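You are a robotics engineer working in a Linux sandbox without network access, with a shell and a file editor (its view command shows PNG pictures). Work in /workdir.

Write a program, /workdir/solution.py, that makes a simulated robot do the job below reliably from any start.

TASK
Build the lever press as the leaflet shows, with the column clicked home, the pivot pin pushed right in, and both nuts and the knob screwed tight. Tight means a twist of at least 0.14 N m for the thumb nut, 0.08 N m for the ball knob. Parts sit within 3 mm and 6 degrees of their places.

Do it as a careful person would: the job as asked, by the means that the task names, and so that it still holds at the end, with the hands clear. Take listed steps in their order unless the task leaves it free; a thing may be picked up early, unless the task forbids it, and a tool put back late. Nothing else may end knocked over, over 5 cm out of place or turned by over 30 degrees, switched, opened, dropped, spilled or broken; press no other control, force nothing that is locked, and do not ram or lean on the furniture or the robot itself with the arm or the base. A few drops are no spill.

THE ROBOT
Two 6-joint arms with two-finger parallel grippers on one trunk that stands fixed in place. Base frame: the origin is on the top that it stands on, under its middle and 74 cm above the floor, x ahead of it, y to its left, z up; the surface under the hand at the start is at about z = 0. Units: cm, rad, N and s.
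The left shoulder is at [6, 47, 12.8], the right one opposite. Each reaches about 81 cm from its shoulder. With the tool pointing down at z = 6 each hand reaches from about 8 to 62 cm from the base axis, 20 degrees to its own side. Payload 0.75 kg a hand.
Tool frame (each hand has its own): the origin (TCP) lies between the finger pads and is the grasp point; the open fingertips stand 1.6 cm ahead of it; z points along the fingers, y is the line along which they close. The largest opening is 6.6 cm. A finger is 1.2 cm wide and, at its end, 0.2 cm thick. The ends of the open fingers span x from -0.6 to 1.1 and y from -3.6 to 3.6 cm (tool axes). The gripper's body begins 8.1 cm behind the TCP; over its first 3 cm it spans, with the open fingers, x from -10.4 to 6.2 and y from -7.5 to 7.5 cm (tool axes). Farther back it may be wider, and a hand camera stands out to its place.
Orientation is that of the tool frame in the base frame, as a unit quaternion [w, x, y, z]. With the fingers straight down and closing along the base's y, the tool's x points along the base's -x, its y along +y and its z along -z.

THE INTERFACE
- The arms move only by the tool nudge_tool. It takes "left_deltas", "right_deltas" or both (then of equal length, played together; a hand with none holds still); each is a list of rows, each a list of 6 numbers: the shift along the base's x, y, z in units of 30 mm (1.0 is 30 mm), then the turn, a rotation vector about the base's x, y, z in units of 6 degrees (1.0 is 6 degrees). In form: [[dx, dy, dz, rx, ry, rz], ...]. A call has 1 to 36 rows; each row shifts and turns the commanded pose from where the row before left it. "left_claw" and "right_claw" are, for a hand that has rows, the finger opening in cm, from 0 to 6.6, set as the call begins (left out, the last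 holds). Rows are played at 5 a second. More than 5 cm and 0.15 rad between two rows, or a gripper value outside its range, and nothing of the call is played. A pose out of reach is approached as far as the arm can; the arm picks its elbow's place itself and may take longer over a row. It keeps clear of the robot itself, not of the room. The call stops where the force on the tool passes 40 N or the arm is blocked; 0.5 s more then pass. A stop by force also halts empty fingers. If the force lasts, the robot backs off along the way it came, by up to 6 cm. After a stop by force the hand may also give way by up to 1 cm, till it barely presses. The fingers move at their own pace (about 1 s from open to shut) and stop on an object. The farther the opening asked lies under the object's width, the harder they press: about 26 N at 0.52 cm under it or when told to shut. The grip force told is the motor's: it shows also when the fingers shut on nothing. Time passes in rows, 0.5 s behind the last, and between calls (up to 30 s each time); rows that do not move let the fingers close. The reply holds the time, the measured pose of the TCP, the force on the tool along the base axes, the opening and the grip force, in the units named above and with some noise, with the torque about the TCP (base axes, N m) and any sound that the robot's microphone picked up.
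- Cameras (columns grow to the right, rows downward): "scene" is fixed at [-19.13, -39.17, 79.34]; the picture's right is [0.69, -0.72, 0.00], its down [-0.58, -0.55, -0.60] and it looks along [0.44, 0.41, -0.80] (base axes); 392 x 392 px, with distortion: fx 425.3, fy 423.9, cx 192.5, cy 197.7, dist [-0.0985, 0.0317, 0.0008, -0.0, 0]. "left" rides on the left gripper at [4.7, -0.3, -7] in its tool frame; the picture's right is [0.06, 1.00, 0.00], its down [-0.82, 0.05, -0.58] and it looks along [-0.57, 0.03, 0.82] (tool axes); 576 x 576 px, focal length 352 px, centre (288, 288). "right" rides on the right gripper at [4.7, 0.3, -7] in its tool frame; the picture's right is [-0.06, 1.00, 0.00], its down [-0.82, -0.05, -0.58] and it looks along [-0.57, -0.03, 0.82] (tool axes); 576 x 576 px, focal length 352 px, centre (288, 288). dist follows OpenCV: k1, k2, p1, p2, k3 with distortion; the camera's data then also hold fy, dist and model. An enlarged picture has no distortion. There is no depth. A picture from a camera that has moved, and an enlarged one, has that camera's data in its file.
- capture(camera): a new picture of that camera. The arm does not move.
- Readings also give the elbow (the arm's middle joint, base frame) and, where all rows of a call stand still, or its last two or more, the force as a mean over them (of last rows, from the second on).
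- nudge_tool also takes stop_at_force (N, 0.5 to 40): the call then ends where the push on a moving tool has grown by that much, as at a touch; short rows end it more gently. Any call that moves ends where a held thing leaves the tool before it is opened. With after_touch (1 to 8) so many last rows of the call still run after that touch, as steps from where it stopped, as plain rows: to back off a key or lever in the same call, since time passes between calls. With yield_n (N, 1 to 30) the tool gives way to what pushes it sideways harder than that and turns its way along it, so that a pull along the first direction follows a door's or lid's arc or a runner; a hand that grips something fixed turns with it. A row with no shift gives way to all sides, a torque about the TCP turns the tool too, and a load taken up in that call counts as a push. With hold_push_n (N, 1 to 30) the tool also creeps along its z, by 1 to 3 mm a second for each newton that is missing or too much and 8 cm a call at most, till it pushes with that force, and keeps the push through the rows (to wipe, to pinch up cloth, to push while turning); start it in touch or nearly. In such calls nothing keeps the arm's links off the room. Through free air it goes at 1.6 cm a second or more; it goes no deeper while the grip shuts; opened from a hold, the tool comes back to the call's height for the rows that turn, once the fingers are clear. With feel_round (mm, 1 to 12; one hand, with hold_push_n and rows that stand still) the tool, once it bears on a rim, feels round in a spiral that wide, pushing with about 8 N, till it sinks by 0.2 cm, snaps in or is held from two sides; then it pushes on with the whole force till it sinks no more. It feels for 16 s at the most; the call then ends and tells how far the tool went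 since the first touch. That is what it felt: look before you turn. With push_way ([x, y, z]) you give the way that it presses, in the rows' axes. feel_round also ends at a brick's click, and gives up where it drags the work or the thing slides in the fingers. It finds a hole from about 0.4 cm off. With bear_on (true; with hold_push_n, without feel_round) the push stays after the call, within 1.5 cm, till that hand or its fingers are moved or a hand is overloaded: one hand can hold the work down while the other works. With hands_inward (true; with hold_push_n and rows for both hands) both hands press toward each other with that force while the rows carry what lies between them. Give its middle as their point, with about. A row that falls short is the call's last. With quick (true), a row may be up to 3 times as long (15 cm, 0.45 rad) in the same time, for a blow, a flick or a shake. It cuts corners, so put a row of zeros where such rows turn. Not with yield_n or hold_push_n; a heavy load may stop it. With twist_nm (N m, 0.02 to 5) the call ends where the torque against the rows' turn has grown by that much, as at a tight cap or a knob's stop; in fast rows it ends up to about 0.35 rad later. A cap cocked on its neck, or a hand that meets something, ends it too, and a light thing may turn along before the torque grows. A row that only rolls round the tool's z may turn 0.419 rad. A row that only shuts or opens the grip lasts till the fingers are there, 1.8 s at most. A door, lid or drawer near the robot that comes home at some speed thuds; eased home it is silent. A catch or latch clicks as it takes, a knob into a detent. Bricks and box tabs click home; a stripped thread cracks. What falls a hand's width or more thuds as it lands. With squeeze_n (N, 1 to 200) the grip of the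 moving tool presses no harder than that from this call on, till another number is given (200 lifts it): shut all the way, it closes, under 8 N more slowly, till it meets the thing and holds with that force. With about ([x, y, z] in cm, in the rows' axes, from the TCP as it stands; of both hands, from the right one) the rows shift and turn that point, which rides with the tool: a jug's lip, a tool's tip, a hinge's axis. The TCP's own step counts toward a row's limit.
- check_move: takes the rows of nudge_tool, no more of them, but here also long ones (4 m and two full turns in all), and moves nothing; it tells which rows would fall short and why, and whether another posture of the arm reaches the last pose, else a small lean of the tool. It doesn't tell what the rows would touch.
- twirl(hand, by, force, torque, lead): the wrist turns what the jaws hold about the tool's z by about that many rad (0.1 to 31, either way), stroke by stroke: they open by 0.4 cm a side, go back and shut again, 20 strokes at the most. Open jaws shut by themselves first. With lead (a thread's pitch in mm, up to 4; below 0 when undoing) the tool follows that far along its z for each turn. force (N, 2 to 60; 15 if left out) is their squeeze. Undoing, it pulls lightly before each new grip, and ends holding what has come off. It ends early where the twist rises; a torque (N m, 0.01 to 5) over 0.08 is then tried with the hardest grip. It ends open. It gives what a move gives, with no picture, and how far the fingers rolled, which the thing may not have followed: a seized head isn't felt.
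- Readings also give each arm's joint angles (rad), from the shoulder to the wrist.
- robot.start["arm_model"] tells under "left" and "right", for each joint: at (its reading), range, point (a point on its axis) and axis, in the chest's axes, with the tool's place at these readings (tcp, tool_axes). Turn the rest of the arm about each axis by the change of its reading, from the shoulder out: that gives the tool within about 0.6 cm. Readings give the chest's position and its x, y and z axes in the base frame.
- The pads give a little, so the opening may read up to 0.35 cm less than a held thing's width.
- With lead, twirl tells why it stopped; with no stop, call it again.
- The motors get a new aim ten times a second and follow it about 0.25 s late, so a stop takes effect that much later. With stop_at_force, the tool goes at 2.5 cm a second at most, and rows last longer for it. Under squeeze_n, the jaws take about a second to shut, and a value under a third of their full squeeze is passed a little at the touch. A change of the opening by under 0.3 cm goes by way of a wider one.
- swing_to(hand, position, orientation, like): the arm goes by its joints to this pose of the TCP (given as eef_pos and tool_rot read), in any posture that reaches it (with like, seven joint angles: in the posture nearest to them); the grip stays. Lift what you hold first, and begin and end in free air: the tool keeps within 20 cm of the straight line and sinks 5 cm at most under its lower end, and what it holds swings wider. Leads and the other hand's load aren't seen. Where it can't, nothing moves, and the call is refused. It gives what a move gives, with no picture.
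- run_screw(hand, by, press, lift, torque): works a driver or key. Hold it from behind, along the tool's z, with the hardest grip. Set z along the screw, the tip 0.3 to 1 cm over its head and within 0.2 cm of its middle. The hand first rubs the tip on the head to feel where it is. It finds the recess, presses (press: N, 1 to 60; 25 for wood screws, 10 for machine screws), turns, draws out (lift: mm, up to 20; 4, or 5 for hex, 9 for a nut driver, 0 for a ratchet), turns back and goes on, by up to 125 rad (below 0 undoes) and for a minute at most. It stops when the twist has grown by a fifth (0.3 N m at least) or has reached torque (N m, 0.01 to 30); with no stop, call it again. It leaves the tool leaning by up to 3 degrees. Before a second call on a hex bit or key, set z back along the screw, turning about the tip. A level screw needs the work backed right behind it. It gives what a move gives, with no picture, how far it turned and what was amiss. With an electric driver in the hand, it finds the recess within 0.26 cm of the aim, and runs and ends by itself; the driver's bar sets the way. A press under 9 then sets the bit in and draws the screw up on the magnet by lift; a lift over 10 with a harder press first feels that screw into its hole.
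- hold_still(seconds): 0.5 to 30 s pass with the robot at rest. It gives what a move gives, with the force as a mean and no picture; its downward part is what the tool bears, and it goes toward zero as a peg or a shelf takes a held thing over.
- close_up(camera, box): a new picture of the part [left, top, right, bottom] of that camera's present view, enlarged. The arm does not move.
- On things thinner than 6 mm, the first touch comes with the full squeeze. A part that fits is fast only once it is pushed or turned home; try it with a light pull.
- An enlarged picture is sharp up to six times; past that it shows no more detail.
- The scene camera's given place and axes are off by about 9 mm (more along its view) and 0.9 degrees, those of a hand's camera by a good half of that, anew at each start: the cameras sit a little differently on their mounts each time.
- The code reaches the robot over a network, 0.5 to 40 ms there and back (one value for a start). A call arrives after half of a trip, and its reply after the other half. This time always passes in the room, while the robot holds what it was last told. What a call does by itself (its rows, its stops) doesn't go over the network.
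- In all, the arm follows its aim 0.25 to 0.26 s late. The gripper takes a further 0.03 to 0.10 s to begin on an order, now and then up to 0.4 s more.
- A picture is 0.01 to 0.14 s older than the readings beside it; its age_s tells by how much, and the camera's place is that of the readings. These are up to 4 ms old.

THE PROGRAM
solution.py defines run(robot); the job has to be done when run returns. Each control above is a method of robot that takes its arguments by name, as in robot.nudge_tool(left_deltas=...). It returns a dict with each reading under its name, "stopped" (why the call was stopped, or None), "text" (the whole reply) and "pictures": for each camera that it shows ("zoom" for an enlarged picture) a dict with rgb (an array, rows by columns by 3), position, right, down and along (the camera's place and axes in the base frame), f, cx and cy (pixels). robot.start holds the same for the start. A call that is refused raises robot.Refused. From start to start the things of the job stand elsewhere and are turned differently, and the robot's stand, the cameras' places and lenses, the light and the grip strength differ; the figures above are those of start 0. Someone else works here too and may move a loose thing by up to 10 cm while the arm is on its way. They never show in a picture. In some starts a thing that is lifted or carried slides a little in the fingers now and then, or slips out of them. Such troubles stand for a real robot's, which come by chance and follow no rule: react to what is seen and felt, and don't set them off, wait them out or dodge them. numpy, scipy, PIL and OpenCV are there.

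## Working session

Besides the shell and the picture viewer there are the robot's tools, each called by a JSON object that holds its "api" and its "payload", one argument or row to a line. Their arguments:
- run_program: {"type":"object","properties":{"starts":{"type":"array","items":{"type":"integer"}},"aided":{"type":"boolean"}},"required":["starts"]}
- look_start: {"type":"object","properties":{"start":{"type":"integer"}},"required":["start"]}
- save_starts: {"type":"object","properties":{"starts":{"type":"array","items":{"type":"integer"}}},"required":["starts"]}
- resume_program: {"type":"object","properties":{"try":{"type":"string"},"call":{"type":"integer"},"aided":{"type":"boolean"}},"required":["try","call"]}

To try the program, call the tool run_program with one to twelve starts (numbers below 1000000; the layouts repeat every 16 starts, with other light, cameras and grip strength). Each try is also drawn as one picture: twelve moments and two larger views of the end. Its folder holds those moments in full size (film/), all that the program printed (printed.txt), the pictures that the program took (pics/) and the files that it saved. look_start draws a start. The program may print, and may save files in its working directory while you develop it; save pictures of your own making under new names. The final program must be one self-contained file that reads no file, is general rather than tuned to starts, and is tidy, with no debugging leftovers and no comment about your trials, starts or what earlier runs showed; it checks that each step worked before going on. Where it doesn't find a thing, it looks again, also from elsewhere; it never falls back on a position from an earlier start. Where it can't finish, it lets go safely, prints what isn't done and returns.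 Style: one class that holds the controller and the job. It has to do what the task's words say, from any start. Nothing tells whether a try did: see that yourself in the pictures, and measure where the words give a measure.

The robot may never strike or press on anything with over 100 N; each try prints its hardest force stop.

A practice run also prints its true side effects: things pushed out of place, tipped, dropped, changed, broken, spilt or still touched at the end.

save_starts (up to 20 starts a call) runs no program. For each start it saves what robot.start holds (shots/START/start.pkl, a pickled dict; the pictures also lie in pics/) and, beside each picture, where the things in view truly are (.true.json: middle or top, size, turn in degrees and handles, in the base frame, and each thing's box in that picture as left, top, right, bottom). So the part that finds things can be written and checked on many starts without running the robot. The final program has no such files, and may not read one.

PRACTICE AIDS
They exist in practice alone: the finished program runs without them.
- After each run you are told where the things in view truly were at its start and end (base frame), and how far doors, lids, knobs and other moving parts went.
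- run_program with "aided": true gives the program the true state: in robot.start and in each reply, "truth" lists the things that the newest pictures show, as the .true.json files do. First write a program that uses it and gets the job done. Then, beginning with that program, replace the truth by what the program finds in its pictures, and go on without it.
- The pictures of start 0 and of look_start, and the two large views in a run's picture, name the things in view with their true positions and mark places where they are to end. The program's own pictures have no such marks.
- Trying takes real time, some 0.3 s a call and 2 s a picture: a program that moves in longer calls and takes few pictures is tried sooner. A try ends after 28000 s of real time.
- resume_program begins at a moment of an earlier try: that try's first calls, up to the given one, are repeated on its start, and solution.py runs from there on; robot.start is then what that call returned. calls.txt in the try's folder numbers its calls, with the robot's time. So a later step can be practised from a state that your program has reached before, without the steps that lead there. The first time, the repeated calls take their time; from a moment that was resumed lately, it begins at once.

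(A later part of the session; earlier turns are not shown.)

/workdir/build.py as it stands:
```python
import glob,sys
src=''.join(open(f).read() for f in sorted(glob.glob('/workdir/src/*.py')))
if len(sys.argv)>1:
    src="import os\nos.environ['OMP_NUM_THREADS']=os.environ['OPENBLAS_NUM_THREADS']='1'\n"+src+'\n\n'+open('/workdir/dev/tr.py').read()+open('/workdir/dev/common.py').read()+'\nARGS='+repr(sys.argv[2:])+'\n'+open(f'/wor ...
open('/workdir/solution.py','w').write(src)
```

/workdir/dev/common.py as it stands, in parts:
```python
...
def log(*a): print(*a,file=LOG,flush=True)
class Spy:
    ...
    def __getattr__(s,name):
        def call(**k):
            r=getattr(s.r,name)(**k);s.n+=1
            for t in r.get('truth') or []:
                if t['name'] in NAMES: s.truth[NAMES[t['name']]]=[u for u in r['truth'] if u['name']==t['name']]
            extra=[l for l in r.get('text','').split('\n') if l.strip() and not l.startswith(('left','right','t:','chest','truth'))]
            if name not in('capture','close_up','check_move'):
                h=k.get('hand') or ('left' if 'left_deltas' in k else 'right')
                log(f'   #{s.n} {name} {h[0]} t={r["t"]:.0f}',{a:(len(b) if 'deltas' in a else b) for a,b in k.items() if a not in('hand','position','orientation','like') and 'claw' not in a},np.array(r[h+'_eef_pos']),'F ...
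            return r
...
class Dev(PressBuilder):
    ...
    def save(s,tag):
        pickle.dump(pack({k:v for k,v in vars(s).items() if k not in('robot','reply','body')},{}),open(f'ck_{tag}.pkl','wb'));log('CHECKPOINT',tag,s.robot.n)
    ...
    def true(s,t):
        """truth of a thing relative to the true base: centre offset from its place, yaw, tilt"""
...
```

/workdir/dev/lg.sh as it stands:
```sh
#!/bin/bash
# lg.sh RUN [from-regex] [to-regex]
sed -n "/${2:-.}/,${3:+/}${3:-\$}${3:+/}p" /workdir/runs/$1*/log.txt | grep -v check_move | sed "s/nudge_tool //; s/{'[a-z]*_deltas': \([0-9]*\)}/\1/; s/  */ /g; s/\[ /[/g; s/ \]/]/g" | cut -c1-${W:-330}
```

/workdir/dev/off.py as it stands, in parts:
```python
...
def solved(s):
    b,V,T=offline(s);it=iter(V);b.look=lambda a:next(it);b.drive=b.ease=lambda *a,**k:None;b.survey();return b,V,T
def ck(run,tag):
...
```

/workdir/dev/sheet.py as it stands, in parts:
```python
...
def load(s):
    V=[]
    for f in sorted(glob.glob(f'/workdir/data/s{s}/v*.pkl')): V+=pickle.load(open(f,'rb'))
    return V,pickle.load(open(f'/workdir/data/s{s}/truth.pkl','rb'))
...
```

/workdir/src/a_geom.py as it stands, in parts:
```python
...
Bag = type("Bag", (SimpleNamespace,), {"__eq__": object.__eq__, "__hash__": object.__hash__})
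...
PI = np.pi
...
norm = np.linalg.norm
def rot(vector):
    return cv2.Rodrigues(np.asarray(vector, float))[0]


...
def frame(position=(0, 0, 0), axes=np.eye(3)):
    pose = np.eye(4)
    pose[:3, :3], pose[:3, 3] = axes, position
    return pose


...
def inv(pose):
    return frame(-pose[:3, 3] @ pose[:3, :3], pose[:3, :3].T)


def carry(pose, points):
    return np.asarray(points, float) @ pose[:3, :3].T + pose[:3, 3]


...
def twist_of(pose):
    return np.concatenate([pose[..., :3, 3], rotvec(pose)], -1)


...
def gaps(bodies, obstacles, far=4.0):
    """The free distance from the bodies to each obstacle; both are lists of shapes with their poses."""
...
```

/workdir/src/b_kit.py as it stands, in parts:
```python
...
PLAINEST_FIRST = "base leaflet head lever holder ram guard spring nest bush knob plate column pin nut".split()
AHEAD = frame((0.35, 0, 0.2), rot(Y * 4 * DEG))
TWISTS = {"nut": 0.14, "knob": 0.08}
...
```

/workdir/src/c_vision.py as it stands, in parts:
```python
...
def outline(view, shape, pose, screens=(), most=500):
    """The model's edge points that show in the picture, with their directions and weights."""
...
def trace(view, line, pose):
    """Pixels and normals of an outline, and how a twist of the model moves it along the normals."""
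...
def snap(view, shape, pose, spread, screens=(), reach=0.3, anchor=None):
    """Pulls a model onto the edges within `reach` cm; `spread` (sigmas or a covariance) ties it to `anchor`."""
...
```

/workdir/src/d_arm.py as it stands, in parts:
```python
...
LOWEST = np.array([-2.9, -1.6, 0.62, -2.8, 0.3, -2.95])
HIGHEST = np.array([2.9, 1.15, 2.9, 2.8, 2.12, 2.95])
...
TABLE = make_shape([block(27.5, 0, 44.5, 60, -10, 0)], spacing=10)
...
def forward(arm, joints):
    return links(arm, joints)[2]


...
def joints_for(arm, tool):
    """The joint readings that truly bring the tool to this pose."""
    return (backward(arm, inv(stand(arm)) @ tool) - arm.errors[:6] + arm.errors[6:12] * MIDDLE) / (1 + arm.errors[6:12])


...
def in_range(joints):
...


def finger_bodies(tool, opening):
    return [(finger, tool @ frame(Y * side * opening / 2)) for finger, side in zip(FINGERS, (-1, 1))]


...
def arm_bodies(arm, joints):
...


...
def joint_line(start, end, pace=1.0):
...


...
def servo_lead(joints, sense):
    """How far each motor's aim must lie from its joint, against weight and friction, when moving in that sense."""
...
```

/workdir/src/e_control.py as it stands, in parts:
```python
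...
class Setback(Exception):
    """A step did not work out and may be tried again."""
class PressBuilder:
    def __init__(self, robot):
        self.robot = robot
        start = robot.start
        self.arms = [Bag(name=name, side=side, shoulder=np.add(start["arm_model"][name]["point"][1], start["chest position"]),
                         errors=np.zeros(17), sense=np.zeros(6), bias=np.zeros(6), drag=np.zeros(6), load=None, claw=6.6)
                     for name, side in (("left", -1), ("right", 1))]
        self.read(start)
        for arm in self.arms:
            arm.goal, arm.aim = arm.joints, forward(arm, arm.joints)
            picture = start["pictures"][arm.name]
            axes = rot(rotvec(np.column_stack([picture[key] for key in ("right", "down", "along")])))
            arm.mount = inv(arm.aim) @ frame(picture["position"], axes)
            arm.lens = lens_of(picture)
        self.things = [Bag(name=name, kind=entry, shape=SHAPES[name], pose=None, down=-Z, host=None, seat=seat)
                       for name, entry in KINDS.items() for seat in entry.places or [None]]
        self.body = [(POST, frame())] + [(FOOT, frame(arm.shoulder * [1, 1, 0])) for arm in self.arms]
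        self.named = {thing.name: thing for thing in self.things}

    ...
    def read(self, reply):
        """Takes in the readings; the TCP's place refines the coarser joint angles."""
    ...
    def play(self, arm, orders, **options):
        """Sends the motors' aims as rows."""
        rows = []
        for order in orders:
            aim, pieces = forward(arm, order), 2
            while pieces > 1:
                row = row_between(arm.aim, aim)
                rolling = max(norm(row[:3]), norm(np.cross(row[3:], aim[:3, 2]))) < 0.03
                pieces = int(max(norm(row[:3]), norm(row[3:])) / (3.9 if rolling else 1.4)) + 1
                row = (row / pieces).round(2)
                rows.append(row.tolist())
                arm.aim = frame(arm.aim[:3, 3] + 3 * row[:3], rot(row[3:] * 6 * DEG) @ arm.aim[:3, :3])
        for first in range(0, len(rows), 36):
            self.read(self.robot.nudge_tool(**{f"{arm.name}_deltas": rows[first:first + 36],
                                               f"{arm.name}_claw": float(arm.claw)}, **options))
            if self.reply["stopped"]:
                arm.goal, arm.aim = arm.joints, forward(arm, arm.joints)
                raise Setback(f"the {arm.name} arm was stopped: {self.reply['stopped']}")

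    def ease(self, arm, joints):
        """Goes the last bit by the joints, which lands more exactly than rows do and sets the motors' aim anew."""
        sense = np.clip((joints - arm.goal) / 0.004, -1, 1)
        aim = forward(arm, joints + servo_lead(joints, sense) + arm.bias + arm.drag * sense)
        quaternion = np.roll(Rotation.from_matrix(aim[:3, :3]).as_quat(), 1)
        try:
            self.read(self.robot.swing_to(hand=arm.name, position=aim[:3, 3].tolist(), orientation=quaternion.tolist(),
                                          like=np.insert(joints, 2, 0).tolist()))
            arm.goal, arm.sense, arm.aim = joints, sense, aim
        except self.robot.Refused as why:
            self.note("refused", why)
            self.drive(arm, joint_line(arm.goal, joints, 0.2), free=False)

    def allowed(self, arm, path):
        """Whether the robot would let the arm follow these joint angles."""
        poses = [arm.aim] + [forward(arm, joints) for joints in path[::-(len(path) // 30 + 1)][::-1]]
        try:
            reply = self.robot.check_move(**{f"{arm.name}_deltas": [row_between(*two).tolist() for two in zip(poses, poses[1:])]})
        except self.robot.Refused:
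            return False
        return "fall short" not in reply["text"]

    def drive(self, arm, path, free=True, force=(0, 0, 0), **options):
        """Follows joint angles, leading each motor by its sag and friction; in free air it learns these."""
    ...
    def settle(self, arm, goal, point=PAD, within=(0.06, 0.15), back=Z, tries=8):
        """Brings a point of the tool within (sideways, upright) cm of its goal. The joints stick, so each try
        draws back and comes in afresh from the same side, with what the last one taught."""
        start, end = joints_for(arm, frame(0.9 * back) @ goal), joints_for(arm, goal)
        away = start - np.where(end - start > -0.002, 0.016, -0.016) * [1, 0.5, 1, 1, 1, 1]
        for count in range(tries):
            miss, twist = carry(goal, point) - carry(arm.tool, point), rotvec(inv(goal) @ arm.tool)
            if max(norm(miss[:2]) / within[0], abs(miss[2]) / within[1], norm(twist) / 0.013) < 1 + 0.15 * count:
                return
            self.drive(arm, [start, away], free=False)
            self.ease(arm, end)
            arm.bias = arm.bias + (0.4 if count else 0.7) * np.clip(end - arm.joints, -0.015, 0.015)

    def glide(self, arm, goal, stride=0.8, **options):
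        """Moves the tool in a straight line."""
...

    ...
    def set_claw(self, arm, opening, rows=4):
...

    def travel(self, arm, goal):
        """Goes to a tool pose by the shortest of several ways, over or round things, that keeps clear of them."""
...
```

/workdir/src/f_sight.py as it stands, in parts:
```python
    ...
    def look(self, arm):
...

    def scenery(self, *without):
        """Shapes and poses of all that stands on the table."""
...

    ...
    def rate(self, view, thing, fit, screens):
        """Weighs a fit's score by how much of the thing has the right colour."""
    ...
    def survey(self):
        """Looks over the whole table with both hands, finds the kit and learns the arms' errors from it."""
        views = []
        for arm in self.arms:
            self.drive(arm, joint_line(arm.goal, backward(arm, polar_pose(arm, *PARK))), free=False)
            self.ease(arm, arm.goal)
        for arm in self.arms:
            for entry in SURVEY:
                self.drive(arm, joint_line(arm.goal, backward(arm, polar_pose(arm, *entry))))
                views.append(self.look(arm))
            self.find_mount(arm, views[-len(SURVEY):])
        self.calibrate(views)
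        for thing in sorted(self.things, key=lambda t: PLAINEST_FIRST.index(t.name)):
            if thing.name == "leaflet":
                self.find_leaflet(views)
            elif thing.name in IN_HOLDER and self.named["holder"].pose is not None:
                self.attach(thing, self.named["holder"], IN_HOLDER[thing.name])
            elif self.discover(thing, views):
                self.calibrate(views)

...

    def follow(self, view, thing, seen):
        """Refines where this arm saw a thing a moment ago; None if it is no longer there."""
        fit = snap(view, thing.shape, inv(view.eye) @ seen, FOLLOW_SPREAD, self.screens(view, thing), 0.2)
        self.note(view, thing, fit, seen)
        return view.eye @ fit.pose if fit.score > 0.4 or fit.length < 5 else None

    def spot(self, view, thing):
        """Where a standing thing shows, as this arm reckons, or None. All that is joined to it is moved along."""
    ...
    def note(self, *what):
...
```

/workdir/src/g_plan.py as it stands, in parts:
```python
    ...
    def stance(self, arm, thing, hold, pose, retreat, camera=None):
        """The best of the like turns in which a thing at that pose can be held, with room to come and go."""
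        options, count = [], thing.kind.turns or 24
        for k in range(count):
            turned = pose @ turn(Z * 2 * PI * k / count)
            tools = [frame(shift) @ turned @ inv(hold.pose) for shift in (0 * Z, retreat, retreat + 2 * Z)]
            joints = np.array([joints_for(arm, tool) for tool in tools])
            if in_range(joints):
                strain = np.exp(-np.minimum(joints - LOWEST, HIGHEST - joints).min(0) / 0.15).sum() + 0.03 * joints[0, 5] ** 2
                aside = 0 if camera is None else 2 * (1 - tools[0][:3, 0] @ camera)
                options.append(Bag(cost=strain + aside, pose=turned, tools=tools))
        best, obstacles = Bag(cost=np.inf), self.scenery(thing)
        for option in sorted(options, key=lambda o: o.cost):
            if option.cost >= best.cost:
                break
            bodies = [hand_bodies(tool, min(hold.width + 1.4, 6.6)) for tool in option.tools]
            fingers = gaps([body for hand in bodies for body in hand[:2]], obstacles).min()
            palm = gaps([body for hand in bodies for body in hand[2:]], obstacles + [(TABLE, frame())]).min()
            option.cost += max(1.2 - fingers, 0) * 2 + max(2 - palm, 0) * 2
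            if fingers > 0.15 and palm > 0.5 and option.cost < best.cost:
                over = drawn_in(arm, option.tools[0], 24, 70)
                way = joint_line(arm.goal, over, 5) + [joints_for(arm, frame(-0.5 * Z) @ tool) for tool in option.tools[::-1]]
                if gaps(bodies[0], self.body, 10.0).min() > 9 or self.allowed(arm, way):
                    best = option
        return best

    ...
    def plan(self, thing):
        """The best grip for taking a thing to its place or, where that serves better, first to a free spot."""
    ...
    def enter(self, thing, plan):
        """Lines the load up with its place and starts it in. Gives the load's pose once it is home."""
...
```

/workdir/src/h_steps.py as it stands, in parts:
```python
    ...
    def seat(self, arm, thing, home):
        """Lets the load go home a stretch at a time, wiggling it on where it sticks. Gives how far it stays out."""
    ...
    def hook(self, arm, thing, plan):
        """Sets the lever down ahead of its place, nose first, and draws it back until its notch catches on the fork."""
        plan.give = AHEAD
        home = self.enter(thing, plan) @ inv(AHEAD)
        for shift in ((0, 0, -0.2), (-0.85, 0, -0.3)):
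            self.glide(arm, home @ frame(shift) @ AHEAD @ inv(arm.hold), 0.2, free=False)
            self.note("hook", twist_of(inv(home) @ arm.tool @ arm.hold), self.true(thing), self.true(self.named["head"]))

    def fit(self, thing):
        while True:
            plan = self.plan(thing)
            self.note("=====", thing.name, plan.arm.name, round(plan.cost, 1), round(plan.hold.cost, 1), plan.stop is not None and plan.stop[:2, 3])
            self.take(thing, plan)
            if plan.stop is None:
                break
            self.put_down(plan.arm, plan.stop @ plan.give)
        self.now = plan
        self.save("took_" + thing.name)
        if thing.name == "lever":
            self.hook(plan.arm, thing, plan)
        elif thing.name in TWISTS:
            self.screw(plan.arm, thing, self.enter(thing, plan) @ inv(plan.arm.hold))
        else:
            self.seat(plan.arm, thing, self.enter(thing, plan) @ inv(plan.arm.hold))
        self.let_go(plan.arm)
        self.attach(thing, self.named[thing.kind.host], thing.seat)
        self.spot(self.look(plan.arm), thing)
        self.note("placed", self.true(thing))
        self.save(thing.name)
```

{"api": "resume_program", "payload": {
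  "try": "037_start7",
  "call": 533,
  "aided": true
}}

```text
start 7: the program crashed; ended at 909 s after 35 calls; force stops 1, the hardest at 40 N; side effects: pr lever is still touched; picture: runs/040_start7/film.png
truly, at the start (base frame, cm): press base middle [24.2, -1.9, 1.9], turned 52.0 degrees; die plate middle [39.5, 14.0, 0.5], turned -87.0 degrees; brass nest middle [40.4, 41.8, 1.2], turned 10.0 degrees; press head middle [15.2, 19.1, 4.4], turned -93.0 degrees; guide bush middle [51.7, -27.4, 1.9], turned 160.0 degrees; return spring middle [37.4, -4.2, 1.1], turned 124.0 degrees; steel ram middle [42.6, -15.5, 5.2], turned -74.0 degrees; finger guard middle [44.1, -20.5, 3.4], turned -74.0 degrees; red lever middle [31.9, -22.7, 1.6], turned -88.0 degrees; pivot pin middle [21.4, -28.6, 0.9], turned -114.0 degrees; thumb nut middle [24.5, 26.5, 0.7], turned 48.0 degrees; thumb nut middle [13.2, 31.8, 0.7], turned -160.0 degrees; square column middle [43.3, 27.5, 5.6], turned -95.0 degrees; ball knob middle [41.7, -44.3, 1.4], turned 52.0 degrees; wooden holder middle [43.3, -18.0, 1.5], turned -74.0 degrees; leaflet middle [60.2, 1.5, 13.3], turned -88.0 degrees
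truly, at the end (base frame, cm): press base middle [24.1, -1.8, 1.9], turned 53.0 degrees; die plate middle [24.4, -1.3, 1.9], turned -127.0 degrees; brass nest middle [24.5, -1.4, 2.6], turned -127.0 degrees; press head middle [22.5, -4.0, 14.8], turned 53.0 degrees; guide bush middle [24.4, -1.4, 12.3], turned 140.0 degrees; return spring middle [24.4, -1.4, 14.7], turned -45.0 degrees; steel ram middle [24.4, -1.4, 12.0], turned -157.0 degrees; finger guard middle [28.0, 3.3, 4.4], turned -128.0 degrees; red lever middle [24.8, -1.0, 18.5], turned 53.0 degrees; pivot pin middle [21.4, -28.6, 0.9], turned -114.0 degrees; thumb nut middle [21.9, 0.5, 3.1], turned 157.0 degrees; thumb nut middle [27.0, -3.3, 3.1], turned 180.0 degrees; square column middle [20.5, -6.6, 7.0], turned 53.0 degrees; wooden holder middle [43.3, -17.9, 1.5], turned -74.0 degrees; leaflet middle [60.2, 1.5, 13.3], turned -88.0 degrees
Traceback (most recent call last):
  File "solution.py", line 1456, in run
    b.fit(t);b.save('lever%d'%k)
    ~~~~~^^^
  File "solution.py", line 1351, in fit
    self.hook(plan.arm, thing, plan)
    ~~~~~~~~~^^^^^^^^^^^^^^^^^^^^^^^
  File "solution.py", line 1337, in hook
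    self.glide(arm, home @ frame(shift) @ AHEAD @ inv(arm.hold), 0.2, free=False)
    ~~~~~~~~~~^^^^^^^^^^^^^^^^^^^^^^^^^^^^^^^^^^^^^^^^^^^^^^^^^^^^^^^^^^^^^^^^^^^
  File "solution.py", line 793, in glide
    self.drive(arm, straight_line(arm, tool_at(arm, arm.goal), goal, stride), **options)
    ~~~~~~~~~~^^^^^^^^^^^^^^^^^^^^^^^^^^^^^^^^^^^^^^^^^^^^^^^^^^^^^^^^^^^^^^^^^^^^^^^^^^
  File "solution.py", line 772, in drive
    self.play(arm, orders + orders[-1:], **options)
    ~~~~~~~~~^^^^^^^^^^^^^^^^^^^^^^^^^^^^^^^^^^^^^^
  File "solution.py", line 741, in play
    raise Setback(f"the {arm.name} arm was stopped: {self.reply['stopped']}")
<run_path>.Setback: the right arm was stopped: stopped in row 6 (right hand): the force on the tool passed its limit at 40 N (the readings are from after the stop); the commanded pose is now the measured one
```

```bash
cd /workdir; dev/lg.sh 040 | grep -v "^ #.* [0-9]* $" | sed 's/base \[[^]]*\] [-0-9]* //g'; tail -3 runs/040*/printed.txt
```

```text
 ===== lever right 1.9 0.0 False
 fit#541 lever 0.77 len 42 [0.03 -0.04 -0.08] [-0.97 -0.58 0.05]
 fit#544 lever 0.75 len 25 [0.05 0.05 0.02] [-0. 0.19 -0.27]
 fit#548 lever 0.75 len 24 [0.04 0. 0.02] [0.01 0.18 0.04]
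 took [-0.15 0.02 -0.23] 1.16
 fit#551 lever held 0.79 len 24 [0.15 -0.01 -0.09] [0.52 0.2 0.08]
CHECKPOINT took_lever 551
 fit#554 lever held 0.80 len 24 [-0.02 0.01 0.06] [-0.25 0.37 -0.14]
 fit#554 head 0.62 len 50 [-0.27 -0.06 0.13] [0.54 1.15 1.36]
 fit#557 lever held 0.78 len 24 [-0. -0.01 0.04] [0.04 0.26 0.07]
 fit#557 head 0.75 len 13 [-0.04 -0. -0.14] [-0.32 0.22 -0.68]
 settled [-0.03 -0.04 2.38] TRUE [0.36 0.02 2.2] yaw 0 tilt 5 z [18.4, 22.7] 0
 entered [-0.04 0.02 1.85] TRUE [0.3 0.1 1.7] yaw 0 tilt 4 z [18.0, 22.1] 0
 entered [-0.03 -0.01 1.6] TRUE [0.36 0.02 1.4] yaw 0 tilt 5 z [17.6, 22.0] 0
 fit#566 lever held 0.79 len 23 [-0.01 0. 0.06] [-0.06 0.87 -0.03]
 entered [-0.03 -0.01 1.66] TRUE [0.36 0.02 1.4] yaw 0 tilt 5 z [17.6, 22.0] 0
 hook [0.35 0.01 0.35 0. 0.06 0.] TRUE [0.36 0.02 -0.1] yaw 0 tilt 4 z [16.2, 20.4] 0 TRUE [0.11 0.01 -0.] yaw 0 tilt 1 z [10.3, 19.3] 0
 #568 r t=909 6 [24.73 -2.08 18.78] F [3.8 7.9 2.9] w 1.16 33 stops so far: 1, the hardest at 40 N | stopped in row 6 (right hand): the force on the tool passed its limit at 40 N (the readings are from after the stop)
  File "solution.py", line 741, in play
    raise Setback(f"the {arm.name} arm was stopped: {self.reply['stopped']}")
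<run_path>.Setback: the right arm was stopped: stopped in row 6 (right hand): the force on the tool passed its limit at 40 N (the readings are from after the stop); the commanded pose is now the measured one
```

```bash
cd /workdir && python3 - <<'E'
p='src/e_control.py';s=open(p).read()
s=s.replace('''        """Sends the motors' aims as rows."""''','''        """Sends the motors' aims as rows. Tells whether all of them were played."""''')
s=s.replace('''                raise Setback(f"the {arm.name} arm was stopped: {self.reply['stopped']}")
''','''                if arm.load and "left the tool" in self.reply["stopped"]:
                    raise Setback(f"the {arm.load.name} slipped out of the fingers")
                return False
        return True
''')
s=s.replace('''        self.play(arm, orders + orders[-1:], **options)
        if free:
''','''        if not self.play(arm, orders + orders[-1:], **options) and free:
            raise Setback(f"the {arm.name} arm was stopped on its way")
        if free:
''')
open(p,'w').write(s)
E
python3 build.py t4
```

```text
(no output)
```

{"api": "resume_program", "payload": {
  "try": "037_start7",
  "call": 533,
  "aided": true
}}

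```text
start 7: the program crashed; ended at 960 s after 81 calls; force stops 1, the hardest at 40 N; side effects: none; picture: runs/041_start7/film.png
truly, at the start (base frame, cm): press base middle [24.2, -1.9, 1.9], turned 52.0 degrees; die plate middle [39.5, 14.0, 0.5], turned -87.0 degrees; brass nest middle [40.4, 41.8, 1.2], turned 10.0 degrees; press head middle [15.2, 19.1, 4.4], turned -93.0 degrees; guide bush middle [51.7, -27.4, 1.9], turned 160.0 degrees; return spring middle [37.4, -4.2, 1.1], turned 124.0 degrees; steel ram middle [42.6, -15.5, 5.2], turned -74.0 degrees; finger guard middle [44.1, -20.5, 3.4], turned -74.0 degrees; red lever middle [31.9, -22.7, 1.6], turned -88.0 degrees; pivot pin middle [21.4, -28.6, 0.9], turned -114.0 degrees; thumb nut middle [24.5, 26.5, 0.7], turned 48.0 degrees; thumb nut middle [13.2, 31.8, 0.7], turned -160.0 degrees; square column middle [43.3, 27.5, 5.6], turned -95.0 degrees; ball knob middle [41.7, -44.3, 1.4], turned 52.0 degrees; wooden holder middle [43.3, -18.0, 1.5], turned -74.0 degrees; leaflet middle [60.2, 1.5, 13.3], turned -88.0 degrees
truly, at the end (base frame, cm): press base middle [24.1, -1.8, 1.9], turned 53.0 degrees; die plate middle [24.4, -1.3, 1.9], turned -127.0 degrees; brass nest middle [24.5, -1.4, 2.6], turned -127.0 degrees; press head middle [22.5, -3.9, 14.8], turned 53.0 degrees; guide bush middle [24.4, -1.4, 12.2], turned 139.0 degrees; return spring middle [24.4, -1.3, 14.6], turned -45.0 degrees; steel ram middle [24.4, -1.4, 11.9], turned -158.0 degrees; finger guard middle [27.9, 3.2, 4.4], turned -127.0 degrees; red lever middle [32.9, 6.4, 1.5], turned 98.0 degrees; pivot pin middle [21.4, -28.6, 0.9], turned -114.0 degrees; thumb nut middle [21.9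, 0.5, 3.1], turned 157.0 degrees; square column middle [20.5, -6.6, 7.0], turned 53.0 degrees; wooden holder middle [43.3, -17.9, 1.5], turned -74.0 degrees; leaflet middle [60.2, 1.5, 13.3], turned -88.0 degrees
Traceback (most recent call last):
  File "solution.py", line 1460, in run
    b.fit(t);b.save('lever%d'%k)
    ~~~~~^^^
  File "solution.py", line 1348, in fit
    self.take(thing, plan)
    ~~~~~~~~~^^^^^^^^^^^^^
  File "solution.py", line 1231, in take
    raise Setback(f"the {thing.name} is not where it was")
<run_path>.Setback: the lever is not where it was
```

```bash
cd /workdir; dev/lg.sh 041 | grep -v "^ #.* [0-9]* $" | sed 's/base \[[^]]*\] [-0-9]* //g' | grep -v "held\|entered"; tail -3 runs/041*/printed.txt
```

```text
 ===== lever right 1.9 0.0 False
 fit#541 lever 0.78 len 43 [0.03 -0.05 -0.08] [-1.06 -0.49 0.01]
 fit#544 lever 0.75 len 26 [0.06 0.04 0.02] [0.01 0.13 -0.14]
 fit#550 lever 0.74 len 24 [0.02 0.02 0.03] [0.01 0.24 -0.09]
 took [-0.11 0.05 -0.22] 1.17
CHECKPOINT took_lever 553
 fit#556 head 0.67 len 48 [-0.29 -0.07 0.12] [0.44 1.11 1.44]
 fit#559 head 0.81 len 11 [-0.03 0.01 -0.12] [-0.24 0.14 -0.9]
 settled [0.01 -0.02 2.33] TRUE [0.36 0.02 2.1] yaw 0 tilt 5 z [18.4, 22.7] 0
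 hook [0.32 0.02 0.31 0. 0.06 0.] TRUE [0.22 0.04 -0.1] yaw 0 tilt 4 z [16.2, 20.4] 0 TRUE [0.11 0.01 -0.] yaw 0 tilt 1 z [10.3, 19.3] 0
 #568 r t=909 6 [24.68 -2.13 18.79] F [-7.4 -15.4 -10.] w 1.17 32 stops so far: 1, the hardest at 40 N | stopped in row 6 (right hand): the force on the tool passed its limit at 40 N (the readings are from after the stop)
 hook [0.07 -0.05 0.38 0.01 0.04 -0.] TRUE [-0. 0. 0.1] yaw 0 tilt 3 z [16.6, 20.4] 0 TRUE [-0.03 0.03 -0.] yaw 0 tilt 0 z [10.4, 19.3] 0
 #569 r t=910 2 [24.71 -2.07 18.92] F [0.2 -0.6 -10.2] w 1.17 33 stops so far: 1, the hardest at 40 N
 #570 r t=911 4 [24.68 -2.1 19.19] F [6. 14.1 -0.2] w 2.54 0 stops so far: 1, the hardest at 40 N
 #571 r t=914 10 [24.63 -2.11 24.95] F [-10.9 -24.9 -14.6] w 2.54 0 stops so far: 1, the hardest at 40 N
 fit#572 lever 0.76 len 26 [0.09 -0.05 -0.2] [0. 0.43 -1.18]
 placed TRUE [0.36 0.02 -0.1] yaw 0 tilt 5 z [16.2, 20.4] 0
CHECKPOINT lever 572
CHECKPOINT lever0 572
 ===== lever right 3.6 0.0 False
 #573 r t=916 2 [24.6 -2.02 25.01] F [-11.5 -24.7 -13.4] w 2.83 0 stops so far: 1, the hardest at 40 N
 #575 r t=918 7 [20.9 -1.87 24.85] F [11.3 27.2 11.9] w 2.83 0 stops so far: 1, the hardest at 40 N
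 fit#576 lever 0.70 len 31 [0.08 -0.1 -0.28] [-0.1 0.65 0.72]
 #577 r t=919 6 [24.91 -1.96 22.72] F [-11.7 -24.5 -13.5] w 2.83 0 stops so far: 1, the hardest at 40 N
 #578 r t=921 5 [24.85 -2.13 20.86] F [9.9 22.2 7.6] w 2.83 0 stops so far: 1, the hardest at 40 N
 fit#579 lever 0.78 len 24 [0.03 0.1 -0.02] [-0.04 0.21 -0.71]
 #580 r t=922 3 [25.74 -2.34 21.45] F [-11.2 -24.8 -11.9] w 2.83 0 stops so far: 1, the hardest at 40 N
 #581 swing_to r t=923 {} [24.89 -2. 19.49] F [11.5 27.4 8.8] w 2.83 0 stops so far: 1, the hardest at 40 N
 #582 r t=924 3 [25.69 -2.33 21.11] F [-9.7 -20.8 -10.] w 2.83 0 stops so far: 1, the hardest at 40 N
 #583 swing_to r t=925 {} [24.88 -1.92 20.19] F [12.2 26.5 8.7] w 2.83 0 stops so far: 1, the hardest at 40 N
 #584 r t=926 3 [25.71 -2.36 21.22] F [-12.2 -23.7 -10.9] w 2.83 0 stops so far: 1, the hardest at 40 N
 #585 swing_to r t=927 {} [24.84 -1.9 20.32] F [11.6 26.5 8.9] w 2.83 0 stops so far: 1, the hardest at 40 N
 #586 r t=928 3 [25.67 -2.37 21.4] F [-7.2 -15. -6.9] w 2.83 0 stops so far: 1, the hardest at 40 N
 #587 swing_to r t=929 {} [24.86 -2. 20.51] F [11.5 26.4 9.3] w 2.83 0 stops so far: 1, the hardest at 40 N
 #588 r t=931 6 [24.71 -1.93 18.6] F [10.5 22. 5.9] w 2.83 0 stops so far: 1, the hardest at 40 N
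 fit#589 lever 0.72 len 22 [-0.01 -0.02 0.06] [0.05 0.36 0.03]
 #590 r t=932 4 [24.71 -1.91 18.62] F [10.8 22.2 4.9] w 1.15 32 stops so far: 1, the hardest at 40 N
 took [-0.12 0.03 0.04] 1.15
 #591 r t=934 7 [24.64 -1.95 22.77] F [-11.7 -26. -15.1] w 1.15 33 stops so far: 1, the hardest at 40 N
CHECKPOINT took_lever 592
 #594 r t=937 8 [26.01 -5.09 22.41] F [11.3 26.5 7.5] w 1.15 33 stops so far: 1, the hardest at 40 N
 fit#595 head 0.72 len 46 [-0.18 0.22 0.12] [0.17 0.48 -0.85]
 #596 r t=939 6 [24.76 -1.84 22.73] F [-11. -26.9 -15.2] w 1.15 33 stops so far: 1, the hardest at 40 N
 #597 r t=940 5 [24.71 -1.68 21.26] F [14.8 30.8 8.5] w 1.15 33 stops so far: 1, the hardest at 40 N
 fit#598 head 0.77 len 11 [-0.01 -0.02 -0.12] [0.02 0.05 -0.04]
 #599 r t=942 3 [25.63 -2.24 22.27] F [-9.3 -19.4 -10.1] w 1.15 33 stops so far: 1, the hardest at 40 N
 #600 swing_to r t=942 {} [24.9 -1.82 20.95] F [13.3 29. 7.5] w 1.15 33 stops so far: 1, the hardest at 40 N
 #601 r t=944 3 [25.75 -2.11 22.02] F [-10.1 -22.1 -10.5] w 1.15 33 stops so far: 1, the hardest at 40 N
 #602 swing_to r t=944 {} [24.87 -1.82 21.13] F [12.6 30.2 7.9] w 1.15 33 stops so far: 1, the hardest at 40 N
 settled [0.05 0.02 2.42] TRUE [0.5 0. 2.4] yaw -1 tilt 5 z [18.6, 23.0] 0
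 #603 r t=946 6 [24.6 -1.85 20.34] F [12.6 27.4 9.3] w 1.15 33 stops so far: 1, the hardest at 40 N
 #605 r t=949 9 [24.6 -1.88 20.3] F [8.3 20.5 15.8] w 1.15 33 stops so far: 1, the hardest at 40 N
 hook [0.25 0.19 1.71 0.01 0.03 -0.] TRUE [0.38 0.16 1.6] yaw -1 tilt 5 z [17.8, 22.2] 0 TRUE [0.11 0.01 -0.] yaw 0 tilt 1 z [10.2, 19.3] 0
 #606 r t=950 6 [24.44 -2.25 19.88] F [14.9 30. 12.2] w 1.16 33 stops so far: 1, the hardest at 40 N
 hook [-0.1 0.12 1.26 0.02 0.02 -0.01] TRUE [0.22 0.04 1.] yaw -3 tilt 17 z [16.0, 22.8] 0 TRUE [-0.03 0.03 -0.] yaw 0 tilt 0 z [10.4, 19.3] 0
 #607 r t=951 2 [24.44 -2.25 19.83] F [-0.6 -1.8 -7.2] w 1.15 33 stops so far: 1, the hardest at 40 N
 #608 r t=953 4 [24.44 -2.33 19.89] F [-6.9 -14.5 -8.8] w 2.56 0 stops so far: 1, the hardest at 40 N
 #609 r t=956 9 [24.41 -2.28 24.6] F [-10.1 -24. -14.2] w 2.56 0 stops so far: 1, the hardest at 40 N
 fit#610 lever 0.11 len 28 [0.01 -0.02 -0.03] [-0.01 -0.01 -0.97]
 placed TRUE [10.84 -2.09 -16.9] yaw 45 tilt 98 z [-0.2, 3.3] 0
CHECKPOINT lever 610
CHECKPOINT lever1 610
 ===== lever right 3.6 0.0 False
 #611 r t=958 2 [24.4 -2.25 24.5] F [5.7 13.5 7.8] w 2.85 0 stops so far: 1, the hardest at 40 N
 #613 r t=960 7 [21.12 -1.92 24.3] F [9.2 25.7 9.] w 2.85 0 stops so far: 1, the hardest at 40 N
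 fit#614 lever 0.05 len 32 [0.01 0.04 0.1] [0.07 -0.18 -3.13]
  File "solution.py", line 1231, in take
    raise Setback(f"the {thing.name} is not where it was")
<run_path>.Setback: the lever is not where it was
```

```bash
cd /workdir && python3 - <<'E'
p='src/e_control.py';s=open(p).read()
s=s.replace('''                arm.goal, arm.aim = arm.joints, forward(arm, arm.joints)
                if arm.load and "left the tool" in self.reply["stopped"]:
''','''                lost = "left the tool" in self.reply["stopped"]
                arm.goal, arm.aim = arm.joints, forward(arm, arm.joints + servo_lead(arm.joints, 0) + arm.bias)
                self.aim_at(arm, arm.joints)
                if lost and arm.load:
''')
old=s[s.index('    def ease(self'):s.index('    def allowed')]
s=s.replace(old,'''    def aim_at(self, arm, joints):
        """Goes a short way by the joints, which lands more exactly than rows do and sets the motors' aim anew."""
        sense = np.clip((joints - arm.goal) / 0.004, -1, 1)
        aim = forward(arm, joints + servo_lead(joints, sense) + arm.bias + arm.drag * sense)
        quaternion = np.roll(Rotation.from_matrix(aim[:3, :3]).as_quat(), 1)
        try:
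            self.read(self.robot.swing_to(hand=arm.name, position=aim[:3, 3].tolist(), orientation=quaternion.tolist(),
                                          like=np.insert(joints, 2, 0).tolist()))
        except self.robot.Refused as why:
            self.note("refused", why)
            return False
        arm.goal, arm.sense, arm.aim = joints, sense, aim
        return True

''')
s=s.replace('''            self.ease(arm, end)
''','''            if not self.aim_at(arm, end):
                self.drive(arm, joint_line(arm.goal, end, 0.2), free=False)
''')
open(p,'w').write(s)
p='src/f_sight.py';s=open(p).read()
s=s.replace("self.ease(arm, arm.goal)","self.aim_at(arm, arm.goal)")
s=s.replace('''    def follow(self, view''','''    def viewpoints(self, arm, thing, way):
        """Tool poses from which a shift of the thing along that way (in its own axes) shows, the best first."""
        found, obstacles = [], self.scenery() + [(TABLE, frame())]
        middle, distance = carry(thing.pose, thing.shape.middle), 14 + 0.7 * thing.shape.radius
        for yaw, tilt, farther in [(y, t, f) for y in np.arange(12) * PI / 6 for t in (-0.3, 0, 0.3) for f in (0, 7)]:
            tool = frame(middle, rot(Z * yaw) @ rot(Y * (PI - tilt))) @ frame(-carry(arm.mount, Z * (distance + farther)))
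            joints = joints_for(arm, tool)
            if in_range(joints) and gaps(arm_bodies(arm, joints), obstacles, 2.0).min() > 1.8:
                view = Bag(**vars(arm.lens), arm=arm, eye=tool @ arm.mount, opening=arm.opening)
                seen = inv(view.eye) @ thing.pose
                line = outline(view, thing.shape, seen, self.screens(view, thing), 100)
                found.append((line.weight @ abs(trace(view, line, seen)[2][:, :3] @ way) / (1 + strain(joints)), tool))
        return [tool for _, tool in sorted(found, key=lambda entry: -entry[0])]

    def shortfall(self, view, thing):
        """How far a part lies from its place on its host, and the pose that it shows in; None if it doesn't show there."""
        seen, entry = self.spot(view, thing.host), thing.kind
        if seen is None:
            return None
        home, screens = inv(view.eye) @ seen @ thing.seat, self.screens(view, thing)
        spread = np.concatenate([0.05 + 0.3 * abs(entry.way), [0.02, 0.02, 0.02]])
        starts = [frame(-entry.way * gap) for gap in np.arange(0, entry.depth + 0.5, 0.4)]
        if thing.name == "lever":
            spread, starts = [0.3, 0.05, 0.05, 0.01, 0.02, 0.02], starts + [frame((x, 0, 0.1)) @ AHEAD for x in (-1, -0.5, 0, 0.5)]
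        fits = [self.rate(view, thing, snap(view, thing.shape, home @ start, spread, screens, 0.25), screens) for start in starts]
        fit = max(fits, key=lambda f: f.score + 0.02 * (f is fits[0]))
        self.note(view, thing, fit, seen @ thing.seat)
        return Bag(gap=norm((fit.pose - home)[:3, 3]), pose=thing.pose @ inv(home) @ fit.pose) if fit.score > 0.4 else None

    def follow(self, view''')
open(p,'w').write(s)
p='src/d_arm.py';s=open(p).read()
s=s.replace('''def finger_bodies''','''def strain(joints):
    """How near the joints come to their limits, in one posture or several."""
    return np.exp(-np.minimum(joints - LOWEST, HIGHEST - joints).reshape(-1, 6).min(0) / 0.15).sum()


def finger_bodies''')
open(p,'w').write(s)
p='src/g_plan.py';s=open(p).read()
s=s.replace('''                strain = np.exp(-np.minimum(joints - LOWEST, HIGHEST - joints).min(0) / 0.15).sum() + 0.03 * joints[0, 5] ** 2
''','').replace("cost=strain + aside,","cost=strain(joints) + 0.03 * joints[0, 5] ** 2 + aside,")
open(p,'w').write(s)
p='src/h_steps.py';s=open(p).read()
old=s[s.index("        home = self.enter(thing, plan) @ inv(AHEAD)"):s.index("    def fit(")]
s=s.replace(old,'''        ahead = self.enter(thing, plan)
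        if self.seat(arm, thing, frame(0.15 * Z) @ ahead @ inv(arm.hold)) > 0.3:
            raise Setback("the lever sticks in the fork")
        for shift in (0.5, 0.8):
            self.glide(arm, ahead @ frame((-shift, 0, -0.3)) @ inv(arm.hold), 0.15, free=False)
            self.note("hook", twist_of(AHEAD @ inv(ahead) @ arm.tool @ arm.hold), self.true(thing), self.true(self.named["head"]))

''')
open(p,'w').write(s)
E
sed -i 's/b.drive=b.ease=/b.drive=b.aim_at=/' dev/off.py
sed -i "s/l.startswith(('left','right','t:','chest','truth'))/l.startswith(('left','right','t:','chest','truth','stops so far'))/" dev/common.py
cat > dev/t4.py <<'E'
def run(robot):
    b=Dev(robot,'037','ram');t=b.named['lever'];L,R=b.arms
    for k in range(3):
        try: b.fit(t)
        except Setback as e: log('SETBACK',e);break
        b.set_claw(R,6.6,1)
        b.travel(R,b.viewpoints(R,t,X)[0]);r=b.shortfall(b.look(R),t);log('SHORT',r and r.gap,b.true(t))
        b.save('lever%d'%k)
        if r is None: break
        t.pose=r.pose
E
python3 build.py t4
```

```text
(no output)
```

{"api": "resume_program", "payload": {
  "try": "037_start7",
  "call": 533,
  "aided": true
}}

```text
start 7: the program ran to its end; ended at 1031 s after 134 calls; force stops 2, the hardest at 40 N; side effects: none; picture: runs/042_start7/film.png
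truly, at the start (base frame, cm): press base middle [24.2, -1.9, 1.9], turned 52.0 degrees; die plate middle [39.5, 14.0, 0.5], turned -87.0 degrees; brass nest middle [40.4, 41.8, 1.2], turned 10.0 degrees; press head middle [15.2, 19.1, 4.4], turned -93.0 degrees; guide bush middle [51.7, -27.4, 1.9], turned 160.0 degrees; return spring middle [37.4, -4.2, 1.1], turned 124.0 degrees; steel ram middle [42.6, -15.5, 5.2], turned -74.0 degrees; finger guard middle [44.1, -20.5, 3.4], turned -74.0 degrees; red lever middle [31.9, -22.7, 1.6], turned -88.0 degrees; pivot pin middle [21.4, -28.6, 0.9], turned -114.0 degrees; thumb nut middle [24.5, 26.5, 0.7], turned 48.0 degrees; thumb nut middle [13.2, 31.8, 0.7], turned -160.0 degrees; square column middle [43.3, 27.5, 5.6], turned -95.0 degrees; ball knob middle [41.7, -44.3, 1.4], turned 52.0 degrees; wooden holder middle [43.3, -18.0, 1.5], turned -74.0 degrees; leaflet middle [60.2, 1.5, 13.3], turned -88.0 degrees
truly, at the end (base frame, cm): press base middle [24.1, -1.8, 1.9], turned 53.0 degrees; die plate middle [24.4, -1.3, 1.9], turned -127.0 degrees; brass nest middle [24.5, -1.4, 2.6], turned -127.0 degrees; press head middle [22.5, -3.9, 14.8], turned 53.0 degrees; guide bush middle [24.4, -1.4, 12.1], turned 140.0 degrees; return spring middle [24.4, -1.4, 14.6], turned -45.0 degrees; steel ram middle [24.4, -1.4, 11.9], turned -157.0 degrees; finger guard middle [28.0, 3.3, 4.4], turned -128.0 degrees; red lever middle [25.0, -0.7, 18.3], turned 52.0 degrees; pivot pin middle [21.4, -28.6, 0.9], turned -114.0 degrees; thumb nut middle [21.9, 0.5, 3.1], turned 157.0 degrees; square column middle [20.5, -6.6, 7.0], turned 53.0 degrees; ball knob middle [41.7, -44.3, 1.4], turned 52.0 degrees; wooden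 holder middle [43.3, -17.9, 1.5], turned -74.0 degrees
```

```bash
cd /workdir; cat > dev/l.sh <<'E'
#!/bin/bash
/workdir/dev/lg.sh "$@" | grep -v "^ #.* [0-9]* $" | sed 's/base \[[^]]*\] [-0-9]* //g'
E
chmod +x dev/l.sh; dev/l.sh 042 | grep -v "held"; tail -3 runs/042*/printed.txt
```

```text
 ===== lever right 1.9 0.0 False
 fit#541 lever 0.78 len 42 [0.03 -0.04 -0.07] [-1.04 -0.42 0.1]
 fit#544 lever 0.74 len 26 [0.06 0.03 0.01] [0.01 0.15 -0.21]
 fit#546 lever 0.74 len 24 [0.03 0.03 0.02] [0.02 0.2 -0.13]
 took [-0.06 0.04 -0.19] 1.14
CHECKPOINT took_lever 549
 fit#552 head 0.69 len 48 [-0.28 -0.03 0.16] [0.27 1.08 0.32]
 fit#555 head 0.79 len 11 [-0.03 0. -0.14] [0.01 0.06 -0.05]
 settled [-0.03 0.04 2.39] TRUE [0.36 0.02 2.2] yaw 0 tilt 4 z [18.5, 22.7] 0
 entered [-0.11 0.02 1.82] TRUE [0.3 0.1 1.7] yaw 0 tilt 4 z [18.0, 22.1] 0
 entered [-0.06 0.02 1.76] TRUE [0.3 0.1 1.6] yaw 0 tilt 5 z [17.8, 22.2] 0
 entered [-0.01 0.01 1.65] TRUE [0.36 0.02 1.4] yaw 0 tilt 5 z [17.6, 22.0] 0
 left [0.02 -0.07 -0.07] TRUE [0.28 -0.04 -0.1] yaw 0 tilt 4 z [16.2, 20.4] 0
 hook [0.09 -0.1 0.34 0. 0.05 0.] TRUE [0.06 -0.08 -0.] yaw 0 tilt 3 z [16.4, 20.4] 0 TRUE [0.03 -0.05 -0.] yaw 0 tilt 0 z [10.4, 19.2] 0
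 #564 r t=907 3 [24.75 -2.15 18.8] F [2.2 5.3 1.8] w 1.14 33 stopped in row 3 (right hand): the force on the tool passed its limit at 40 N (the readings are from after the stop)
 hook [0.13 -0.13 0.35 0.01 0.04 -0.] TRUE [0.06 -0.08 0.1] yaw 0 tilt 3 z [16.6, 20.4] 0 TRUE [0.03 -0.05 -0.] yaw 0 tilt 0 z [10.4, 19.2] 0
 fit#569 lever 0.82 len 26 [0.17 -0.09 -0.29] [0.02 0.19 -0.45]
 placed TRUE [0.2 -0.1 -0.1] yaw -1 tilt 1 z [16.5, 20.0] 0
CHECKPOINT lever 569
 fit#573 head 0.68 len 68 [-0.25 0.15 0.1] [0.35 1.32 0.66]
 fit#573 lever 0.69 len 37 [0.02 -0.09 -0.05] [-0.99 0.19 -0.97]
SHORT 0.1072244166656787 TRUE [0.2 -0.1 -0.1] yaw -1 tilt 1 z [16.5, 20.0] 0
CHECKPOINT lever0 573
 ===== lever right 3.8 0.0 False
 fit#577 lever 0.75 len 32 [0. -0.05 -0.03] [0.28 0.69 0.27]
 fit#580 lever 0.79 len 24 [0.11 -0.04 -0.06] [0.12 -0.01 0.09]
 fit#584 lever 0.80 len 22 [0.08 0.02 -0.04] [0.11 -0.08 -0.06]
 took [-0.16 0.01 -0.04] 1.18
CHECKPOINT took_lever 587
 fit#590 head 0.67 len 46 [-0.1 -0.02 0.13] [0.38 1.06 0.61]
 fit#593 head 0.78 len 11 [0. -0.02 -0.11] [-0.33 -0.14 -0.7]
 settled [-0.01 -0.05 2.35] TRUE [0.22 0.04 2.3] yaw 0 tilt 4 z [18.6, 22.7] 0
 entered [-0.08 0.01 1.76] TRUE [0.3 0.1 1.7] yaw 0 tilt 4 z [18.1, 22.1] 0
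 entered [-0.04 -0.05 1.64] TRUE [0.22 0.04 1.6] yaw 0 tilt 4 z [17.9, 22.0] 0
 entered [-0.05 -0.03 1.67] TRUE [0.22 0.04 1.6] yaw 0 tilt 4 z [17.9, 22.0] 0
 left [-0.03 -0.03 -0.13] TRUE [0.3 0.1 -0.1] yaw 0 tilt 4 z [16.3, 20.4] 0
 hook [0.08 -0.04 0.28 0.01 0.05 -0.] TRUE [-0. 0. -0.] yaw 0 tilt 3 z [16.5, 20.4] 0 TRUE [0.03 -0.05 -0.] yaw 0 tilt 0 z [10.4, 19.2] 0
 #603 r t=956 4 [24.73 -2.12 18.86] F [4.1 8.6 2.8] w 1.18 33 stopped in row 4 (right hand): the force on the tool passed its limit at 40 N (the readings are from after the stop)
 hook [0.14 -0.07 0.26 0.01 0.03 -0.] TRUE [0.06 -0.08 0.1] yaw 0 tilt 2 z [16.6, 20.3] 0 TRUE [0.03 -0.05 -0.] yaw 0 tilt 0 z [10.4, 19.2] 0
 fit#608 lever 0.82 len 26 [0.15 -0.06 -0.28] [0.07 0.22 -1.64]
 placed TRUE [0.2 -0.1 -0.1] yaw -1 tilt 1 z [16.5, 20.0] 0
CHECKPOINT lever 608
 fit#612 head 0.68 len 69 [-0.26 0.09 0.07] [0.27 1.36 0.8]
 fit#612 lever 0.69 len 38 [0.01 -0.1 -0.04] [-1.15 0.2 -0.99]
SHORT 0.10708109436339534 TRUE [0.2 -0.1 -0.1] yaw -1 tilt 1 z [16.5, 20.0] 0
CHECKPOINT lever1 612
 ===== lever right 3.8 0.0 False
 fit#616 lever 0.76 len 31 [0.04 -0.03 0.] [0.28 0.61 0.16]
 fit#619 lever 0.79 len 24 [0.07 -0.02 -0.09] [0.1 0.11 0.03]
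 fit#625 lever 0.81 len 22 [0.08 -0. -0.05] [0.14 -0.11 -0.03]
 took [-0.19 -0.07 0.05] 1.16
CHECKPOINT took_lever 628
 fit#631 head 0.68 len 47 [-0.15 -0.04 0.11] [0.46 1.17 0.74]
 fit#634 head 0.70 len 13 [-0.01 -0.01 -0.12] [-0.36 0.07 -0.28]
 settled [0. 0.03 2.31] TRUE [0.3 0.1 2.1] yaw 1 tilt 5 z [18.4, 22.7] 0
 entered [-0.07 0.04 1.81] TRUE [0.3 0.1 1.7] yaw 1 tilt 4 z [18.0, 22.1] 0
 entered [-0.01 -0.02 1.61] TRUE [0.3 0.1 1.4] yaw 0 tilt 8 z [17.3, 22.4] 0
 entered [-0.08 -0.07 1.87] TRUE [0.3 0.1 1.4] yaw 0 tilt 8 z [17.3, 22.4] 0
 fit#645 head 0.73 len 49 [0.01 0.12 0.09] [0.26 0.56 -1.28]
 fit#648 head 0.79 len 10 [-0.05 -0.02 -0.1] [0.12 0.14 0.05]
 settled [-0.02 0.03 2.32] TRUE [0.36 0.02 2.2] yaw 0 tilt 5 z [18.5, 22.7] 0
 entered [-0.05 0.03 1.45] TRUE [0.36 0.02 1.3] yaw 0 tilt 4 z [17.6, 21.8] 0
 entered [-0.05 0.03 1.45] TRUE [0.36 0.02 1.3] yaw 0 tilt 4 z [17.6, 21.8] 0
 entered [-0.06 -0.01 1.35] TRUE [0.36 0.02 1.3] yaw 0 tilt 4 z [17.6, 21.8] 0
 left [-0.05 0.01 -0.19] TRUE [0.36 0.02 -0.1] yaw 0 tilt 5 z [16.1, 20.5] 0
 hook [0.04 -0.02 0.26 0.01 0.05 0.] TRUE [0.06 -0.08 -0.] yaw 0 tilt 4 z [16.4, 20.5] 0 TRUE [0.03 -0.05 -0.] yaw 0 tilt 0 z [10.4, 19.2] 0
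 hook [-0.02 -0.03 0.29 0.01 0.04 -0.] TRUE [-0. 0. 0.1] yaw 0 tilt 4 z [16.5, 20.5] 0 TRUE [-0.03 0.03 0.1] yaw 0 tilt 1 z [10.4, 19.3] 0
 fit#663 lever 0.72 len 26 [0.11 -0.04 -0.21] [-0.01 0.56 -0.54]
 placed TRUE [0.42 -0.06 -0.1] yaw -1 tilt 5 z [16.1, 20.5] 0
CHECKPOINT lever 663
 fit#667 head 0.70 len 67 [-0.27 0.08 0.06] [0.26 1.31 0.92]
 fit#667 lever 0.74 len 38 [0.29 -0.22 0.11] [-0.48 3.3 -0.22]
SHORT 0.3791927278724011 TRUE [0.42 -0.06 -0.1] yaw -1 tilt 5 z [16.1, 20.5] 0
CHECKPOINT lever2 667
```

```bash
cd /workdir && python3 - <<'E'
p='src/f_sight.py';s=open(p).read()
s=s.replace('''        spread = np.concatenate([0.05 + 0.3 * abs(entry.way), [0.02, 0.02, 0.02]])
        starts = [frame(-entry.way * gap) for gap in np.arange(0, entry.depth + 0.5, 0.4)]
        if thing.name == "lever":
            spread, starts = [0.3, 0.05, 0.05, 0.01, 0.02, 0.02], starts + [frame((x, 0, 0.1)) @ AHEAD for x in (-1, -0.5, 0, 0.5)]
''','''        loose, starts = abs(entry.way), [frame(-entry.way * gap) for gap in np.arange(0, entry.depth + 0.5, 0.4)]
        if thing.name == "lever":
            loose, starts = X + 0.5 * Z, starts + [frame((x, 0, 0.1)) @ AHEAD for x in (-1, -0.5, 0, 0.5)]
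        spread = np.append(0.05 + 0.3 * loose ** 3, [0.02, 0.02, 0.02])
''')
s=s.replace('''        return Bag(gap=norm((fit.pose - home)[:3, 3]), pose=thing.pose @ inv(home) @ fit.pose) if fit.score > 0.4 else None
''','''        miss = inv(home) @ fit.pose
        return Bag(gap=norm(miss[:3, 3] * loose), pose=thing.pose @ miss) if fit.score > 0.4 else None
''')
open(p,'w').write(s)
p='src/h_steps.py';s=open(p).read()
s=s.replace("for shift in (0.5, 0.8):","for shift in (0.5, 0.9, 1.3):")
s=s.replace('''        self.spot(self.look(plan.arm), thing)
        self.note("placed", self.true(thing))''','''        short = self.shortfall(self.look(plan.arm), thing)
        self.note("placed", short and round(short.gap, 2), self.true(thing))''')
open(p,'w').write(s)
p='src/b_kit.py';s=open(p).read()
s=s.replace("frame((0.35, 0, 0.2)","frame((0.28, 0, 0.2)")
open(p,'w').write(s)
E
python3 build.py t1 042:lever0 12 13
```

```text
(no output)
```

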